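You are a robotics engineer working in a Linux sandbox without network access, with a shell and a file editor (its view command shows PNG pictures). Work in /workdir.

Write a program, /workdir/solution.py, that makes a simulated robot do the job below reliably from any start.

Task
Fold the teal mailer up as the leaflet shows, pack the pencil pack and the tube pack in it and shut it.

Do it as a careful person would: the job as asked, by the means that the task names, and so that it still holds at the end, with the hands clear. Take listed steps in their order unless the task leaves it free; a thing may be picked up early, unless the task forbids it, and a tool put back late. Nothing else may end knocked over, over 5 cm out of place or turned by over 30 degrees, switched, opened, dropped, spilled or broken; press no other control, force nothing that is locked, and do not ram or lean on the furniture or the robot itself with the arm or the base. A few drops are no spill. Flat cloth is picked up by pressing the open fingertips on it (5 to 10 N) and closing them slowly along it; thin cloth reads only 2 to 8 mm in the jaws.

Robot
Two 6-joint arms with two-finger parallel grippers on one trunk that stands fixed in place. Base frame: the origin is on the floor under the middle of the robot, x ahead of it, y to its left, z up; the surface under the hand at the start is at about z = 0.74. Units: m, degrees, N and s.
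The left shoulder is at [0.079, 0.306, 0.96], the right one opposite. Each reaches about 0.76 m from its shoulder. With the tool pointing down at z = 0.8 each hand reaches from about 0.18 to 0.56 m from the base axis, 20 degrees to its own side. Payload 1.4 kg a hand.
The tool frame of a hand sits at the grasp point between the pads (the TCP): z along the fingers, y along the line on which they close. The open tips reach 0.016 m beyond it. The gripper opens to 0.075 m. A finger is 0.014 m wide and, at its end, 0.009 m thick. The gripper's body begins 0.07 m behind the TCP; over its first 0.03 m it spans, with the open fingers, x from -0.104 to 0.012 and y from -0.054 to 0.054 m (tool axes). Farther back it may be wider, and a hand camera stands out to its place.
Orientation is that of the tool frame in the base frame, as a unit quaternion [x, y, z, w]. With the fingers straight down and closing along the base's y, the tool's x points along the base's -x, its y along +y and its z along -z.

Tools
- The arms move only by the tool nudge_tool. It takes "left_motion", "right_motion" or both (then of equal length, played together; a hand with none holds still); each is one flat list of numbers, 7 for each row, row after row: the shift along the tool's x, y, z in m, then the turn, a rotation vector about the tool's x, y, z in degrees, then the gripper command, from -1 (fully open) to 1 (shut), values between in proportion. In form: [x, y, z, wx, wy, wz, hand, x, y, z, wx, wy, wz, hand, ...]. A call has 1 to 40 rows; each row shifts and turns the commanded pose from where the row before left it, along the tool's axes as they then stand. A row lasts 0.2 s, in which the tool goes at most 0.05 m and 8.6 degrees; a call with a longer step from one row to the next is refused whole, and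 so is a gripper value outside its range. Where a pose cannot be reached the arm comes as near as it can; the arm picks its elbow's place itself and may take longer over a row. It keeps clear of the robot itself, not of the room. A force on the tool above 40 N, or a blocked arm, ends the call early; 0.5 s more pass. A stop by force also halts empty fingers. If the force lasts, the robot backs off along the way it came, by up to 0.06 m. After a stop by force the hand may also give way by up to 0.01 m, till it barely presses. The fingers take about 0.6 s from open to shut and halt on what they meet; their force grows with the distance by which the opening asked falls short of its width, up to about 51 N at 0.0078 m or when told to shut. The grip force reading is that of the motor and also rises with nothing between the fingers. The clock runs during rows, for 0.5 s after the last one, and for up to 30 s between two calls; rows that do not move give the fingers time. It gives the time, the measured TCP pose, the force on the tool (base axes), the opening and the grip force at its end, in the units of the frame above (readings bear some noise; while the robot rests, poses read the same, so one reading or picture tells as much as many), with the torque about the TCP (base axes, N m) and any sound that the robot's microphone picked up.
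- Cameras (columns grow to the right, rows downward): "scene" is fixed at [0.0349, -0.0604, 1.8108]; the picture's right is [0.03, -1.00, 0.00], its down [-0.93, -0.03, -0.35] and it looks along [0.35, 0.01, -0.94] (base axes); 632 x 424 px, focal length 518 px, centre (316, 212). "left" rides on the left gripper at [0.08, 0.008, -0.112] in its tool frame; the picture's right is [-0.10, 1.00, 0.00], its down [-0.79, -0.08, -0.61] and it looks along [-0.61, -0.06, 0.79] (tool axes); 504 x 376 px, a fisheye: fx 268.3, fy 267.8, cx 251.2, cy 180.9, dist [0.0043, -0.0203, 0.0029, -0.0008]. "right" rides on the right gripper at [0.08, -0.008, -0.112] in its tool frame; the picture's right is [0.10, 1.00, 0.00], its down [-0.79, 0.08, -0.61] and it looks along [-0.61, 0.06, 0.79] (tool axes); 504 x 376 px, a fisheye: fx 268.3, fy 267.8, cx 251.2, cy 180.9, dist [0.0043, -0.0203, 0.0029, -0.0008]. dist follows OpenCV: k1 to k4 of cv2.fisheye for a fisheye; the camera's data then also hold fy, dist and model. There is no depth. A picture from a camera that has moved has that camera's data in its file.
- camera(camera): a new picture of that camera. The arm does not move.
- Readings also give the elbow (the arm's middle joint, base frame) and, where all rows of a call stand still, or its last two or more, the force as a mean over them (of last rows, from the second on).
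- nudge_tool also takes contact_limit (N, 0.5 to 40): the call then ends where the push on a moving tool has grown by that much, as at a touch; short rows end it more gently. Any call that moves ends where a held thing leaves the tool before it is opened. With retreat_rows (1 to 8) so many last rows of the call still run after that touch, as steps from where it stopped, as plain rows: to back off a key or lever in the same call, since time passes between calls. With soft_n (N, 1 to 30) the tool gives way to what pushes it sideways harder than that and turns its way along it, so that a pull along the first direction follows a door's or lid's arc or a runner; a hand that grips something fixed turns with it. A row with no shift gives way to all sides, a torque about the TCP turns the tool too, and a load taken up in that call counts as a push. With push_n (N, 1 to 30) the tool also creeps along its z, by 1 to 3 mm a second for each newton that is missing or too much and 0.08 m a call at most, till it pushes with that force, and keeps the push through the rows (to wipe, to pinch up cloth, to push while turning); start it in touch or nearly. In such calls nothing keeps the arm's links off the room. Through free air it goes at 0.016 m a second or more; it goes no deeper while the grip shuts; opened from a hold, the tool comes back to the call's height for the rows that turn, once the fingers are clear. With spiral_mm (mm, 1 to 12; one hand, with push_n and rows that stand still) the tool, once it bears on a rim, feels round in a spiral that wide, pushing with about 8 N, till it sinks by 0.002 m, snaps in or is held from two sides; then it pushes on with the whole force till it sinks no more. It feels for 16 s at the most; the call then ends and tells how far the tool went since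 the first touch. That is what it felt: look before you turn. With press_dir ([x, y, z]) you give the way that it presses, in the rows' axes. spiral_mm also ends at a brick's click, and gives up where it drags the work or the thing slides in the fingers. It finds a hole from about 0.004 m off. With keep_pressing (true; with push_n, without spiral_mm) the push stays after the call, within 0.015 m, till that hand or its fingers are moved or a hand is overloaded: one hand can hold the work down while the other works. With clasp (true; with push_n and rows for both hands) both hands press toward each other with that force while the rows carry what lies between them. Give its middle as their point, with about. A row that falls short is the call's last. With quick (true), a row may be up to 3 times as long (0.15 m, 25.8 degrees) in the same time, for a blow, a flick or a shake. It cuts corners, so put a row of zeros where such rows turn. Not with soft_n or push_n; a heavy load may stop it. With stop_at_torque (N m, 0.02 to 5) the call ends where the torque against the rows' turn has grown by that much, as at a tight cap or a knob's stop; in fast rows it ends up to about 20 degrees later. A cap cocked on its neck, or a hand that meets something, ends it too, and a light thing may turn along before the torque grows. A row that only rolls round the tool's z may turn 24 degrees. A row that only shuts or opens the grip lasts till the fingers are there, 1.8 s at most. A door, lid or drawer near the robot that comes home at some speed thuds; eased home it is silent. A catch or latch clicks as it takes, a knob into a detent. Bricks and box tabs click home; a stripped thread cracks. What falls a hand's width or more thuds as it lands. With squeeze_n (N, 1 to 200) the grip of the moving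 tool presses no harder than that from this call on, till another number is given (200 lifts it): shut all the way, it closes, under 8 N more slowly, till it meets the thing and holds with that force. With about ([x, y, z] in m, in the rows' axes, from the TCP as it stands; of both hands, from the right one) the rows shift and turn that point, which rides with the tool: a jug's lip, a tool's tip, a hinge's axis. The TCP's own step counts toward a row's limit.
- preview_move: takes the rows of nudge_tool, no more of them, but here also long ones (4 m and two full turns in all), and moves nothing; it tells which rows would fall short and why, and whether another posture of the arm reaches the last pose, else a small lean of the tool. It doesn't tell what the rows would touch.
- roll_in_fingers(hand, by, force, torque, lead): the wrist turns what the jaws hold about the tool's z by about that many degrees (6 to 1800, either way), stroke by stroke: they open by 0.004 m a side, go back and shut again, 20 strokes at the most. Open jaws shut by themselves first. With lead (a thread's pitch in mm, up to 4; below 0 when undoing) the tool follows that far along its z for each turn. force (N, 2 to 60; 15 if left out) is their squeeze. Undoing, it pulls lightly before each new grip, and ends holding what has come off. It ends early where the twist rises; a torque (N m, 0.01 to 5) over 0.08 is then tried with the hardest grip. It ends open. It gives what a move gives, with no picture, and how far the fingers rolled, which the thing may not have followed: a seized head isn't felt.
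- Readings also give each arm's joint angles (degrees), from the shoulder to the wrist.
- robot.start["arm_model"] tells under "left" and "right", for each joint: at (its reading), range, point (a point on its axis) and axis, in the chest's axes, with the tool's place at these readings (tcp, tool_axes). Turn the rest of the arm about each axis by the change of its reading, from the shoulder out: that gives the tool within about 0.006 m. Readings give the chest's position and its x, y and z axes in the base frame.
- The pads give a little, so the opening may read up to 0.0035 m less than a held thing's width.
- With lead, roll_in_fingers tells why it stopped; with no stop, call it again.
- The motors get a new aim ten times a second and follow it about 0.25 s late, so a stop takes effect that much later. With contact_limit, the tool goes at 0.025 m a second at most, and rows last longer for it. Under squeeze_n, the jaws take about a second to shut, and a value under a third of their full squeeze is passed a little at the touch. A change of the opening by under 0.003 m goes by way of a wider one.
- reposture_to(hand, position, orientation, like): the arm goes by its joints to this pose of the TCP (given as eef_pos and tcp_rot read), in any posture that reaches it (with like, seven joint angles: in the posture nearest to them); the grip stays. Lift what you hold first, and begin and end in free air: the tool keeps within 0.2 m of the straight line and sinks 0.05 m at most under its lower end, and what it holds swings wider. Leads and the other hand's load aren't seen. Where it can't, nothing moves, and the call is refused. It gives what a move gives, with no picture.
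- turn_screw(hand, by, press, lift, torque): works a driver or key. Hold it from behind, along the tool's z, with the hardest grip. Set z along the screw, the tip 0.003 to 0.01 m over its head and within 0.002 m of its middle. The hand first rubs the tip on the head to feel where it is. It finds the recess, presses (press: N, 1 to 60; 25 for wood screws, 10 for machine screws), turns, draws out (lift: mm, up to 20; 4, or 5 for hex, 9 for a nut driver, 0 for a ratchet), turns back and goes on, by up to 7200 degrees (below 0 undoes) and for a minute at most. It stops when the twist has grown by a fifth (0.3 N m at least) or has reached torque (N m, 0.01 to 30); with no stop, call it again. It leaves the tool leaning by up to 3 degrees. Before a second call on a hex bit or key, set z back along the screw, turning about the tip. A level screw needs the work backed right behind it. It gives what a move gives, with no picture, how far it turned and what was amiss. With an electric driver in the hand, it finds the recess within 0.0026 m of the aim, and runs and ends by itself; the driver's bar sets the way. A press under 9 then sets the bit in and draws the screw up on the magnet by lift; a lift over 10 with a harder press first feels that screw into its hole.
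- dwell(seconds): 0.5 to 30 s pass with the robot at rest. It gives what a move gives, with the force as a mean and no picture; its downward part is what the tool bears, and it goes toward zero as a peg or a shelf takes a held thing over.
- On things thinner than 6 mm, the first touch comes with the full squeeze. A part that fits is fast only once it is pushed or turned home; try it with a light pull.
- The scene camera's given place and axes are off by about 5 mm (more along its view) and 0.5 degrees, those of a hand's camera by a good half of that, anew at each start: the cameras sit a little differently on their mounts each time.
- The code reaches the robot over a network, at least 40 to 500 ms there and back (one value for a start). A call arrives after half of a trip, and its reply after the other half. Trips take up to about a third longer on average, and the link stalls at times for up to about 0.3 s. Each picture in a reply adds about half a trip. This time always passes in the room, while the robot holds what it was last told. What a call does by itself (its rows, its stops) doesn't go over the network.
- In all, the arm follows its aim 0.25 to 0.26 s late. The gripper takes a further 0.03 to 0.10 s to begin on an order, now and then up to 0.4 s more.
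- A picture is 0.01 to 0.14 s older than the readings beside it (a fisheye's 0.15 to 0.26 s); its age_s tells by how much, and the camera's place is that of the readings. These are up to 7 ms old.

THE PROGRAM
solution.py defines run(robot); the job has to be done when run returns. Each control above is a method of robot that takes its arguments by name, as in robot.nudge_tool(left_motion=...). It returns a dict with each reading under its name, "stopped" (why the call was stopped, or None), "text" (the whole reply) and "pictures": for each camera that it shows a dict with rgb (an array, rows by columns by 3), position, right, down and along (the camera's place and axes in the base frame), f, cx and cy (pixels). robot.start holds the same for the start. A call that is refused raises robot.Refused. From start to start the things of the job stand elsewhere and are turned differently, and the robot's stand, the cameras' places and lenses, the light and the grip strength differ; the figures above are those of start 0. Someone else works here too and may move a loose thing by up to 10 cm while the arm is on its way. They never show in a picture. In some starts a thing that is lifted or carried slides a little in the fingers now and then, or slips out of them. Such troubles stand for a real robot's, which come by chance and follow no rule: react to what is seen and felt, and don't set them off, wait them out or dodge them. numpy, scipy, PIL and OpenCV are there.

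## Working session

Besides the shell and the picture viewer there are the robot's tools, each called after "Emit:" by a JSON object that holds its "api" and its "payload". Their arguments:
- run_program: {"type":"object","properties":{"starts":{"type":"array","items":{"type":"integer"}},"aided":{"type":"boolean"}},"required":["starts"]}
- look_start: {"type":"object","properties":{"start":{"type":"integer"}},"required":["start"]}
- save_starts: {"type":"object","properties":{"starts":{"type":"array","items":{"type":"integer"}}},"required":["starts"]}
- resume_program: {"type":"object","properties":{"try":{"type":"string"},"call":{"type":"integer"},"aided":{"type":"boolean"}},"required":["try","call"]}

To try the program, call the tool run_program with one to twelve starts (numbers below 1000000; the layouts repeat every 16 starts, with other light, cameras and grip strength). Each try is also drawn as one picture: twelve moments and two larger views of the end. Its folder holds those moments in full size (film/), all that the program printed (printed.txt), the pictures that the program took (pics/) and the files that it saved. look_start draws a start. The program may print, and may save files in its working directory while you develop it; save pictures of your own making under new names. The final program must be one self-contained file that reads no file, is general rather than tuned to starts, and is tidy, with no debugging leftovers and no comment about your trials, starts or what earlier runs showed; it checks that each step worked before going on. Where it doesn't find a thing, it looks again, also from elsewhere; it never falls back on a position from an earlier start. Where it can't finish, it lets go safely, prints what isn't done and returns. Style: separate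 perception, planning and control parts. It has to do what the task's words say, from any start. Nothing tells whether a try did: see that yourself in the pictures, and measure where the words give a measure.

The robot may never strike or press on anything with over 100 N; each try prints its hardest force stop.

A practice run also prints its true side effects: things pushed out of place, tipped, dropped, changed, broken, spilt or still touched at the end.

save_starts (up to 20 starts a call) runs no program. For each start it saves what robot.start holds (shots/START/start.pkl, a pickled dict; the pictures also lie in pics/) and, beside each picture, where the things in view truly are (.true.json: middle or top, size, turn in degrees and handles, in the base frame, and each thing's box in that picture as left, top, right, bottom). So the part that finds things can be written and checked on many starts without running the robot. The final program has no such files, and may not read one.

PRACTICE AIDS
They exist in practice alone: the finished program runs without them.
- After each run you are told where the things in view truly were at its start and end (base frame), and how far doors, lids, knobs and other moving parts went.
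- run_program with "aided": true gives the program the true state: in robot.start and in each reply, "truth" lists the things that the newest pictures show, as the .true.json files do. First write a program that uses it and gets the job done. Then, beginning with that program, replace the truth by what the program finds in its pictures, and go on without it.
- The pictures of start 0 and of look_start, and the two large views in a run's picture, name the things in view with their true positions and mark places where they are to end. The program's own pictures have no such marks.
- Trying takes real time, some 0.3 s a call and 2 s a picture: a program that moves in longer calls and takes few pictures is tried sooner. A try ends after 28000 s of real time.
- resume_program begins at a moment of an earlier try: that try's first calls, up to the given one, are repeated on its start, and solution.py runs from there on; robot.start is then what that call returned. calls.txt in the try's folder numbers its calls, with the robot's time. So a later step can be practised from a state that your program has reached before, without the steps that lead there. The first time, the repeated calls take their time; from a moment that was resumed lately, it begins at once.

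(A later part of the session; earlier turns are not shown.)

Emit:
{"api": "resume_program", "payload": {"try": "047_start11", "call": 69, "aided": true}}

```text
start 11: the program ran to its end; ended at 194 s after 25 calls; force stops 0; side effects: mailer is still touched; mailer front is still touched; mailer right front ear is still touched; picture: runs/050_start11/film.png
truly, at the start (base frame, m): teal mailer middle [0.42, -0.096, 0.741], turned -115.0 degrees; pencil pack middle [0.562, 0.269, 0.748], turned -137.0 degrees; teal mailer inside top [0.424, -0.098, 0.743], turned -115.0 degrees; tube pack middle [0.618, -0.369, 0.748], turned 166.0 degrees; teal mailer right inner wall middle [0.343, -0.26, 0.741], turned to -0.0 degrees (shut 90.0, open 0.0); teal mailer right wall top middle [0.356, -0.232, 0.741], turned to -0.0 degrees (shut 90.0, open 0.0); teal mailer right outer wall middle [0.37, -0.202, 0.741], turned to -0.0 degrees (shut 90.0, open 0.0); teal mailer right back ear middle [0.446, -0.227, 0.741], turned to 0.0 degrees (shut 90.0, open 0.0); teal mailer right front ear middle [0.303, -0.159, 0.741], turned to -0.0 degrees (shut 90.0, open 0.0); teal mailer right lid wing middle [0.523, -0.253, 0.741], turned to 0.0 degrees (shut 90.0, open 0.0)
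truly, at the end (base frame, m): teal mailer middle [0.404, 0.003, 0.742], turned -92.0 degrees; pencil pack middle [0.562, 0.269, 0.748], turned -137.0 degrees; teal mailer inside top [0.408, 0.003, 0.743], turned -92.0 degrees; tube pack middle [0.618, -0.369, 0.748], turned 166.0 degrees; teal mailer right front ear middle [0.349, -0.102, 0.769], turned to 0.0 degrees (shut 90.0, open 0.0); teal mailer front wall middle [0.352, 0.005, 0.77], turned to 89.8 degrees (shut 90.0, open 0.0); teal mailer left front ear middle [0.377, 0.093, 0.769], turned to 79.4 degrees (shut 90.0, open 0.0); teal mailer right outer wall middle [0.4, -0.114, 0.742], turned to 0.1 degrees (shut 90.0, open 0.0); teal mailer left back ear middle [0.443, 0.096, 0.772], turned to 66.9 degrees (shut 90.0, open 0.0); teal mailer left outer wall middle [0.408, 0.121, 0.742], turned to 0.0 degrees (shut 90.0, open 0.0); teal mailer left wall top middle [0.409, 0.153, 0.742], turned to 0.3 degrees (shut 90.0, open 0.0); teal mailer left inner wall middle [0.41, 0.185, 0.742], turned to 0.2 degrees (shut 90.0, open 0.0); teal mailer right wall top middle [0.399, -0.146, 0.742], turned to -0.0 degrees (shut 90.0, open 0.0); teal mailer left lid wing middle [0.509, 0.098, 0.828], turned to 1.0 degrees (shut 90.0, open 0.0); teal mailer back wall middle [0.46, 0.001, 0.77], turned to 80.3 degrees (shut 90.0, open 0.0); teal mailer right back ear middle [0.471, -0.101, 0.766], turned to -42.2 degrees (shut 90.0, open 0.0)
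truly, parts that move: teal mailer right inner wall turns from 90 (shut) to 0 (open) degrees: -0 at the start, -0 to -0 on the way, -0 at the end; teal mailer right wall top turns from 90 (shut) to 0 (open) degrees: -0 at the start, -0 to -0 on the way, -0 at the end; teal mailer right outer wall turns from 90 (shut) to 0 (open) degrees: -0 at the start, -1.5 to 0.1 on the way, 0.1 at the end; teal mailer right back ear turns from 90 (shut) to 0 (open) degrees: 0 at the start, -42.6 to 0 on the way, -42.2 at the end; teal mailer right front ear turns from 90 (shut) to 0 (open) degrees: -0 at the start, -2 to 0.1 on the way, 0 at the end; teal mailer right lid wing turns from 90 (shut) to 0 (open) degrees: 0 at the start, 0 to 1.2 on the way, 1.1 at the end; teal mailer tuck flap turns from 90 (shut) to 0 (open) degrees: 11 at the start, 11 to 11 on the way, 11 at the end; teal mailer lid turns from 90 (shut) to 0 (open) degrees: -42.2 at the start, -44.9 to -42.2 on the way, -44.9 at the end
44 tuck=11* |R[31 -52 36] e[0 -0 -1] F[-2 -1 1] w2 g51
73 bend 90 lean 1 t160 [403 5 -91]tilt2 back=84 back ear+=-42 back ear-=-42 front=88 front ear+=-2 front ear-=-2 lid=-44 tuck=11* |R[34 -51 38] e[-2 3 -0] F[-1 1 -1] w2 g51
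75 astride t163 [403 5 -91] back=83 back ear+=-42 back ear-=-42 front=78 front ear+=-2 front ear-=-2 lid=-44 tuck=11* |R[59 -54 7] e[1 -2 -3] F[0 -1 1] w36 g0
77 hold t166 [401 6 -91] back=82 back ear+=-42 back ear-=-42 front=89 front ear+=-2 front ear-=-2 lid=-45 tuck=11* |R[60 -50 5] e[1 -0 -1] F[-2 -0 12] w2 g51
MARK canon 77
   look left 196 0.86 local [2 -4 2] [ 0.5  0.1 -0.1]
80 at t172 [401 5 -91] back=85 back ear+=-42 back ear-=-44 front=90 front ear+=-2 front ear-=-2* lid=-45* |L[-106 97 17] e[-5 4 -3] F[-1 4 -2] w0 g34
81 mid t175 [401 6 -90] back=91 back ear+=-42 back ear-=47 front=90 front ear+=-2 front ear-=-2 lid=-45* |L[-108 37 19] e[-0 5 -1] F[-1 4 -1] w0 g34
82 back 100 t176 [401 6 -90] back=93 back ear+=-42 back ear-=92 front=90 front ear+=-2 front ear-=-2 lid=-45* |L[-89 29 21] e[-1 8 1] F[-0 2 -1] w0 g34
83 back 135 t177 [402 5 -91] back=93 back ear+=-42 back ear-=123 front=90 front ear+=-1 front ear-=-2 lid=-45* |L[-76 30 21] e[-6 8 1] F[-2 2 0] w0 g33
84 back 160 t178 [404 3 -93] back=89 back ear+=-42 back ear-=128 front=90 front ear+=0 front ear-=-2 lid=-45* |L[-74 32 19] e[-12 6 -2] F[-3 -0 0] w0 g34
85 off t181 [404 3 -92] back=86 back ear+=-42 back ear-=67 front=90 front ear+=0 front ear-=-2 lid=-45* |L[-125 5 76] e[-1 1 -0] F[-0 1 -1] w0 g33
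   look left 214 0.89 local [-0 -3 -1] [ 0.1  0.2 -0.3]
88 at t186 [404 4 -92] back=86 back ear+=-42 back ear-=67 front=90 front ear+=0 front ear-=-2 lid=-45* |L[-116 -79 19] e[-0 -1 -1] F[-1 -1 1] w0 g33
89 mid t188 [404 3 -92] back=86 back ear+=-42 back ear-=67 front=90 front ear+=0 front ear-=51 lid=-45* |L[-107 -38 20] e[2 -9 -0] F[-1 -3 1] w0 g34
90 front 100 t189 [404 3 -92] back=86 back ear+=-42 back ear-=67 front=90 front ear+=0 front ear-=96 lid=-45* |L[-89 -29 20] e[1 -10 0] F[-1 -2 -0] w0 g34
91 front 135 t190 [404 3 -92] back=84 back ear+=-42 back ear-=71 front=90 front ear+=0 front ear-=126 lid=-45* |L[-72 -29 19] e[-2 -6 0] F[-2 -1 1] w0 g34
92 front 165 t191 [404 3 -92] back=84 back ear+=-42 back ear-=82 front=90 front ear+=0 front ear-=155 lid=-45* |L[-64 -39 17] e[-6 -6 -1] F[-3 -2 1] w0 g33
93 off t194 [404 3 -92] back=80 back ear+=-42 back ear-=67 front=90 front ear+=0 front ear-=79 lid=-45* |L[-122 -10 74] e[-1 -1 -1] F[1 -2 -2] w0 g34
MARK ears 94
```

```bash
cd /workdir; ls; ls runs | tail -8; wc -l src/*.py dev/*.py
```

```text
dev
pics
runs
shots
solution.py
src
start0
tmp
043_start11
044_start11
045_start11
046_start11
047_start11
048_start11
049_start11
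050_start11
  240 src/a_geometry.py
  165 src/b2_planning.py
  343 src/b_perception.py
  123 src/c_control.py
   37 dev/armfit.py
   33 dev/cam.py
   72 dev/clear.py
   26 dev/feas.py
   35 dev/flatfit.py
   10 dev/flex.py
   53 dev/kin.py
   20 dev/kin0.py
   72 dev/lab.py
   13 dev/mont.py
   55 dev/mountfit.py
  105 dev/ops.py
   82 dev/ops2.py
   24 dev/ortho.py
   80 dev/rig.py
   35 dev/rig2.py
  143 dev/rig3.py
   21 dev/viz.py
 1787 total
```

```bash
cd /workdir; cat src/a_geometry.py src/b2_planning.py
```

```text
"""Fold the teal mailer, pack the two packs in it and shut it."""
import cv2
import numpy as np
from scipy.ndimage import map_coordinates
from scipy.optimize import least_squares
from scipy.spatial.transform import Rotation

# ======================================================================================
# Geometry
# ======================================================================================

HANDS = ("left", "right")
SIDE = {"left": 1.0, "right": -1.0}
OTHER = {"left": "right", "right": "left"}
EX, EY, UP = np.eye(3)
MM = 1e-3
TABLE = 0.74
TIP = 0.016


def sind(a):
    return np.sin(np.radians(a))


def cosd(a):
    return np.cos(np.radians(a))


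def wrap(a, period=360.0):
    return (a + period / 2) % period - period / 2


def unit(v):
    v = np.asarray(v, float)
    return v / (np.linalg.norm(v, axis=-1, keepdims=True) + 1e-12)


def exp_rot(v):
    t = float(np.sqrt(v[0] ** 2 + v[1] ** 2 + v[2] ** 2)) + 1e-12
    k = np.array([[0, -v[2], v[1]], [v[2], 0, -v[0]], [-v[1], v[0], 0]]) / t
    return np.eye(3) + np.sin(t) * k + (1 - np.cos(t)) * k @ k


def log_rot(R):
    return Rotation.from_matrix(R).as_rotvec()


def turn(axis, degrees):
    return exp_rot(unit(axis) * np.radians(degrees))


def pose(p=(0, 0, 0), R=np.eye(3)):
    T = np.eye(4)
    T[:3, :3], T[:3, 3] = R, p
    return T


def inverse(T):
    return pose(-T[:3, :3].T @ T[:3, 3], T[:3, :3].T)


def apply(T, points):
    return np.asarray(points, float) @ T[:3, :3].T + T[:3, 3]


def shifted(T, d):
    return pose(T[:3, 3] + d, T[:3, :3])


def nudged(T, twist):
    """T shifted by twist[:3] and turned about its own origin by twist[3:], in outer axes."""
    return pose(T[:3, 3] + twist[:3], exp_rot(twist[3:]) @ T[:3, :3])


def frame(z, x):
    z = unit(z)
    x = unit(x - z * np.dot(x, z))
    return np.column_stack([x, np.cross(z, x), z])


def table_pose(x, y, yaw):
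    return pose([x, y, TABLE], turn(UP, yaw))


def yaw_of(T):
    return float(np.degrees(np.arctan2(T[1, 0], T[0, 0])))


def between(A, B, t):
    R = A[:3, :3] @ exp_rot(t * log_rot(A[:3, :3].T @ B[:3, :3]))
    return pose(A[:3, 3] * (1 - t) + B[:3, 3] * t, R)


def steps(A, B, shift, degrees):
    angle = np.degrees(np.linalg.norm(log_rot(A[:3, :3].T @ B[:3, :3])))
    return max(1, int(np.ceil(max(np.linalg.norm(A[:3, 3] - B[:3, 3]) / shift, angle / degrees) - 1e-9)))


class Kinematics:
    """One arm's joint chain, all joints at zero, and its closed-form inverse."""

    LOW = np.radians([-148, -88, 2, -88, 2, -118])
    HIGH = np.radians([173, 118, 175, 88, 178, 118])

    def __init__(self, hand):
        s = self.side = SIDE[hand]
        y = 0.3 * s
        self.shoulder = np.array([0.06, y, 0.96])
        self.points = np.array([[0.06, y, 0.92], [0.08, y, 0.96], [0.08, y, 1.224],
                                [0.02, y, 1.469], [0.02, y, 1.543], [0.02, y, 1.543]])
        self.axes = np.array([[0, 0, -s], [0, 1, 0], [0, 1, 0], [0, 1, 0], [-s, 0, 0], [0, 1, 0]], float)
        self.tool = pose([0.064, y - s * 0.1663, 1.543], [[1, 0, 0], [0, 0, -s], [0, s, 0]])

    def chain(self, q):
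        """The tool pose, and a point on each joint's axis with that axis."""
        T, points, axes = np.eye(4), [], []
        for p, a, angle in zip(self.points, self.axes, q):
            points.append(apply(T, p))
            axes.append(T[:3, :3] @ a)
            R = exp_rot(a * angle)
            T = T @ pose(p - R @ p, R)
        return T @ self.tool, np.array(points), np.array(axes)

    def forward(self, q):
        return self.chain(q)[0]

    def jacobian(self, q):
        T, points, axes = self.chain(q)
        return np.vstack([np.cross(axes, T[:3, 3] - points).T, axes.T])

    def solve(self, T):
        """Joint angles for a tool pose, or None beyond the arm's length."""
        s, R = self.side, T[:3, :3]
        wrist = T[:3, 3] - 0.1663 * R[:, 2] - 0.044 * R[:, 0] - self.shoulder
        azimuth = np.arctan2(wrist[1], wrist[0])
        z = exp_rot([0, 0, -azimuth]) @ R[:, 2]
        pitch = np.arctan2(z[0], z[2]) % (2 * np.pi)
        r = np.hypot(wrist[0], wrist[1]) - 0.02 - 0.074 * np.sin(pitch)
        h = wrist[2] - 0.074 * np.cos(pitch)
        upper, fore, crank = 0.264, np.hypot(0.06, 0.245), np.arctan2(0.06, 0.245)
        c = (r * r + h * h - upper ** 2 - fore ** 2) / (2 * upper * fore)
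        if abs(c) > 1:
            return None
        elbow = np.arccos(c)
        lift = np.arctan2(r, h) - np.arctan2(fore * np.sin(elbow), upper + fore * np.cos(elbow))
        q = np.array([-s * azimuth, lift, elbow + crank, pitch - lift - elbow - crank,
                      np.arccos(np.clip(-s * z[1], -1, 1)), 0.0])
        unrolled, _, axes = self.chain(q)
        x = unrolled[:3, 0]
        q[5] = np.arctan2(np.cross(x, R[:, 0]) @ axes[5], x @ R[:, 0])
        return q

    def margin(self, T):
        """Degrees left to the nearest joint limit or to a stretched elbow."""
        q = self.solve(T)
        if q is None:
            return -90.0
        return float(np.degrees(min(np.minimum(q - self.LOW, self.HIGH - q).min(), q[2] - 0.4)))


KINEMATICS = {hand: Kinematics(hand) for hand in HANDS}


# ======================================================================================
# The mailer: u runs along its length, v toward the lid, w up
# ======================================================================================

CARD = 3 * MM
HALF_LENGTH, HALF_WIDTH, WALL = 88 * MM, 51.5 * MM, 58 * MM


class Panel:
    """A convex piece of the blank. Its outline (mm) begins and ends on its crease."""

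    def __init__(self, name, parent, outward, outline, creases=()):
        self.name, self.parent = name, parent
        self.outline = np.column_stack([np.array(outline) * MM, np.zeros(len(outline))])
        self.hinge = (self.outline[0] + self.outline[-1]) / 2
        self.axis = np.cross([*outward, 0.0], UP)
        self.middle = self.outline.mean(0)
        self.along = unit(np.roll(self.outline, -1, 0) - self.outline)
        self.normals = np.cross(self.along, UP)
        self.normals *= np.sign(((self.outline - self.middle) * self.normals).sum(1))[:, None]
        self.creases = {len(outline) - 1, *creases}

    def contains(self, points, margin=0.0):
        return (points @ self.normals.T - (self.outline * self.normals).sum(1) < margin).all(-1)


def _panels():
    def symmetric(half):
        return half + [(-u, v) for u, v in reversed(half)]

    corner = [(49 + 22 * cosd(a), 238 + 22 * sind(a)) for a in (0, 30, 60, 90)]
    panels = [
        Panel("floor", None, (1, 0), symmetric([(88, -51.5), (88, 51.5)]), (0, 1, 2)),
        Panel("front", "floor", (0, -1), symmetric([(85, -51.5), (85, -109.5)]), (0, 2)),
        Panel("back", "floor", (0, 1), symmetric([(85, 51.5), (85, 109.5)]), (0, 1, 2)),
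        Panel("lid", "back", (0, 1), symmetric([(77, 109.5), (77, 209)]), (0, 1, 2)),
        Panel("tuck", "lid", (0, 1), symmetric([(71, 209)] + corner)),
    ]
    ear = [(85, 55), (130, 55), (130, 92), (108, 107), (85, 107)]
    wing = [(77, 114), (85, 116), (95, 121), (105, 129), (115, 140), (125, 154), (125, 186), (77, 203)]
    for s, tag in ((1, "+"), (-1, "-")):
        def add(name, parent, outline, creases=()):
            panels.append(Panel(name + tag, parent, (s, 0), [(s * u, v) for u, v in outline], creases))

        add("front ear", "front", [(u, -v) for u, v in ear])
        add("back ear", "back", ear)
        add("wing", "lid", wing)
        add("outer", "floor", [(88, -53), (146.3, -53), (146.3, 53), (88, 53)], (1,))
        add("top", "outer" + tag, [(146.3, -49.5), (153, -49.5), (153, 49.5), (146.3, 49.5)], (1,))
        add("inner", "top" + tag, [(153, -49.5), (209.5, -47), (209.5, 47), (153, 49.5)])
    return panels


PANELS = _panels()
INDEX = {panel.name: k for k, panel in enumerate(PANELS)}
PARENT = [INDEX.get(panel.parent, -1) for panel in PANELS]


def panel_poses(M, angles):
    """For each panel, the motion from the flat blank's mid-plane to its place; angles in radians."""
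    poses = [M @ pose([0, 0, CARD / 2])]
    for panel, parent, angle in zip(PANELS[1:], PARENT[1:], angles):
        R = exp_rot(panel.axis * angle)
        poses.append(poses[parent] @ pose(panel.hinge - R @ panel.hinge, R))
    return np.array(poses)


def carried_by():
    """Which panels (rows) each crease (columns) carries."""
    table = np.zeros((len(PANELS), len(PANELS)), bool)
    for k in range(1, len(PANELS)):
        table[k] = table[PARENT[k]]
        table[k, k] = True
    return table[:, 1:]


CARRIED = carried_by()
from b_perception import *
from scipy.spatial import ConvexHull
# ======================================================================================
# Planning
# ======================================================================================

OPEN = 0.075
FINGER = 8 * MM
STIFFNESS = np.array([80, 80, 80, 10, 10, 10.0])
STICTION = np.radians([0.28, 0.88, 0.53, 0.52, 0.42, 0.45])
SAG = np.radians([0, 0, -0.22, 0.08, -0.05, 0])


class Setback(Exception):
    """A step did not go as planned."""


class Way:
    """A true tool pose, the jaws' opening, and the force and torque to exert at a point of the tool."""

    def __init__(self, T, opening=None, force=(0, 0, 0), point=(0, 0, TIP), torque=(0, 0, 0)):
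        self.T, self.opening = T, opening
        self.force, self.point, self.torque = (np.array(v, float) for v in (force, point, torque))

    def toward(self, other, t):
        def mix(a, b):
            return a * (1 - t) + b * t

        point = mix(self.point, other.point)
        R = between(self.T, other.T, t)[:3, :3]
        p = mix(apply(self.T, point), apply(other.T, point)) - R @ point
        return Way(pose(p, R), mix(self.opening, other.opening), mix(self.force, other.force), point,
                   mix(self.torque, other.torque))

    def wrench(self):
        return np.concatenate([self.force, np.cross(self.T[:3, :3] @ self.point, self.force) + self.torque])


def reach(M, p, R, point=(0, 0, TIP), opening=None, force=(0, 0, 0), torque=(0, 0, 0)):
    """The way that puts a point of the tool at p with orientation R, all given in the frame M."""
    return Way(M @ pose(np.asarray(p, float) - R @ point, R), opening, M[:3, :3] @ force, point, M[:3, :3] @ torque)


BALLS = np.array([[0, 0, 9], [92, 0, -123], [-50, 0, -90], [-44, 0, -166]]) * MM


def trunk_gap(T):
    """How far a hand keeps from the robot's own trunk and shoulders."""
    P = apply(T, BALLS)
    gaps = np.hypot(np.maximum(P[:, 0] - 0.153, 0), np.maximum(P[:, 2] - 0.86, 0)) - [0.025, 0.025, 0.07, 0.08]
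    return min(gaps.min(), np.hypot(T[0, 3] - 0.06, abs(T[1, 3]) - 0.3) - 0.2)


def hand_gap(A, B):
    """How far two hands keep from each other."""
    radii = np.array([0.025, 0.025, 0.07, 0.07])
    return (np.linalg.norm(apply(A, BALLS)[:, None] - apply(B, BALLS), axis=2) - radii[:, None] - radii).min()


def comfort(hand, way):
    """The least margin of a way, in degrees to a joint's limit or millimetres to the trunk."""
    kinematics = KINEMATICS[hand]
    margin = kinematics.margin(way.T)
    if margin < 0:
        return margin
    margin = min(margin, trunk_gap(way.T) / MM)
    if way.force.any():
        q = kinematics.solve(way.T)
        q = q + kinematics.jacobian(q).T @ way.wrench() / STIFFNESS
        margin = min(margin, np.degrees(np.minimum(q - kinematics.LOW, kinematics.HIGH - q).min()),
                     trunk_gap(kinematics.forward(q)) / MM)
    return margin


def cuboid(xs, ys, zs):
    return np.array([[x, y, z] for x in xs for y in ys for z in zs]) * MM


FINGER_SOLIDS = [cuboid((-7, 7), (0, 8), (-12, 16)), gripper_solids(0)[0] * [1, 1, 1] - [0, 0, 3 * MM]]
HAND_SOLIDS = [cuboid((-104, 12), (-54, 54), (-70, -100)), cuboid((-85, 0), (-40, 40), (-100, -200)),
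               cuboid((0, 85), (-10, 10), (-105, -122)), cuboid((72, 114), (-24, 24), (-98, -145))]
FINGER_FACES, HAND_FACES = ([ConvexHull(solid).equations for solid in solids] for solids in (FINGER_SOLIDS, HAND_SOLIDS))


def _panel_samples(panel, spacing=12 * MM):
    low, high = panel.outline.min(0), panel.outline.max(0)
    grid = np.array([[u, v, 0] for u in np.arange(low[0], high[0], 2 * spacing) for v in np.arange(low[1], high[1], 2 * spacing)])
    borders = [np.linspace(a, b, int(np.linalg.norm(b - a) / spacing) + 1, endpoint=False)
               for a, b in zip(panel.outline, np.roll(panel.outline, -1, 0))]
    return np.vstack([grid[panel.contains(grid)]] + borders)


PANEL_SAMPLES = [_panel_samples(panel) for panel in PANELS]


def mailer_points(M, angles):
    return np.vstack([apply(T, samples) for T, samples in zip(panel_poses(M, angles), PANEL_SAMPLES)])


def room_gap(T, opening, points):
    """How far a hand keeps from the table and from these points."""
    local = (points - T[:3, 3]) @ T[:3, :3]
    folded = np.column_stack([local[:, 0], abs(local[:, 1]) - opening / 2, local[:, 2]])
    gaps = [(X @ faces[:, :3].T + faces[:, 3]).max(1).min()
            for X, solids in ((folded, FINGER_FACES), (local, HAND_FACES)) for faces in solids]
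    finger = np.vstack(FINGER_SOLIDS) + [0, opening / 2, 0]
    corners = np.vstack(HAND_SOLIDS + [finger, finger * [1, -1, 1]])
    return min(*gaps, apply(T, corners)[:, 2].min() - TABLE)


def raised(hand, T, lift):
    """A reachable pose this much above T, leaning toward the shoulder as far as it must."""
    p = T[:3, 3] + UP * lift
    home = unit((KINEMATICS[hand].shoulder - p) * [1, 1, 0])
    tilt = np.cross(T[:3, 2], -UP)
    upright = exp_rot(unit(tilt) * np.arccos(np.clip(-T[2, 2], -1, 1))) @ T[:3, :3]
    easy = pose(p, turn(np.cross(UP, home), 35) @ upright)
    options = [between(pose(p, T[:3, :3]), easy, t) for t in np.linspace(0, 1, 7)]
    return next((S for S in options if comfort(hand, Way(S)) > 8), None)


def line(A, B):
    count = steps(A, B, 0.025, 8)
    return [between(A, B, (k + 1) / count) for k in range(count)]


def swing(hand, A, B):
    """Poses from A to B that turn each joint evenly and do not dip."""
    kinematics = KINEMATICS[hand]
    a, b = kinematics.solve(A), kinematics.solve(B)
    count = max(steps(A, B, 0.04, 8), int(np.degrees(abs(b - a).max()) / 8) + 1)
    poses = []
    for t in np.arange(1, count + 1) / count:
        T = kinematics.forward(a + (b - a) * t)
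        high = shifted(T, UP * max(A[2, 3] * (1 - t) + B[2, 3] * t - T[2, 3], 0))
        poses.append(high if kinematics.margin(high) > 3 else T)
    return poses


def route(hand, start, goal, points, other):
    """Ways through free air from start to goal, clear of the points and of the other hand's pose."""
    if KINEMATICS[hand].margin(goal.T) < 0:
        raise Setback(f"the {hand} hand cannot reach {np.round(goal.T[:3, 3], 3)}")

    def gap(T, opening):
        return min(room_gap(T, opening, points), hand_gap(T, other) + 0.02, trunk_gap(T) + 0.02)

    opening = max(start.opening, goal.opening)
    ends = [(way.T[:3, 3], gap(way.T, way.opening)) for way in (start, goal)]
    best = (-np.inf, None)
    for height in np.arange(0.74, 1.07, 0.04):
        A, B = (raised(hand, way.T, max(height - way.T[2, 3], 0)) if height > way.T[2, 3] else way.T for way in (start, goal))
        if A is None or B is None:
            continue
        ways = [Way(T, start.opening) for T in line(start.T, A)] + [Way(T, opening) for T in swing(hand, A, B)]
        ways += [Way(T, goal.opening) for T in line(B, goal.T)]
        slack = min(min(gap(way.T, way.opening) - min(0.03, *(g + 0.3 * np.linalg.norm(way.T[:3, 3] - p) for p, g in ends)),
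                        KINEMATICS[hand].margin(way.T)) for way in ways)
        if slack > best[0]:
            best = (slack, ways)
        if slack > -2 * MM:
            break
    if best[0] < -0.03:
        raise Setback(f"the {hand} hand finds no free way to {np.round(goal.T[:3, 3], 3)}")
    return best[1][:-1] + [goal]
```

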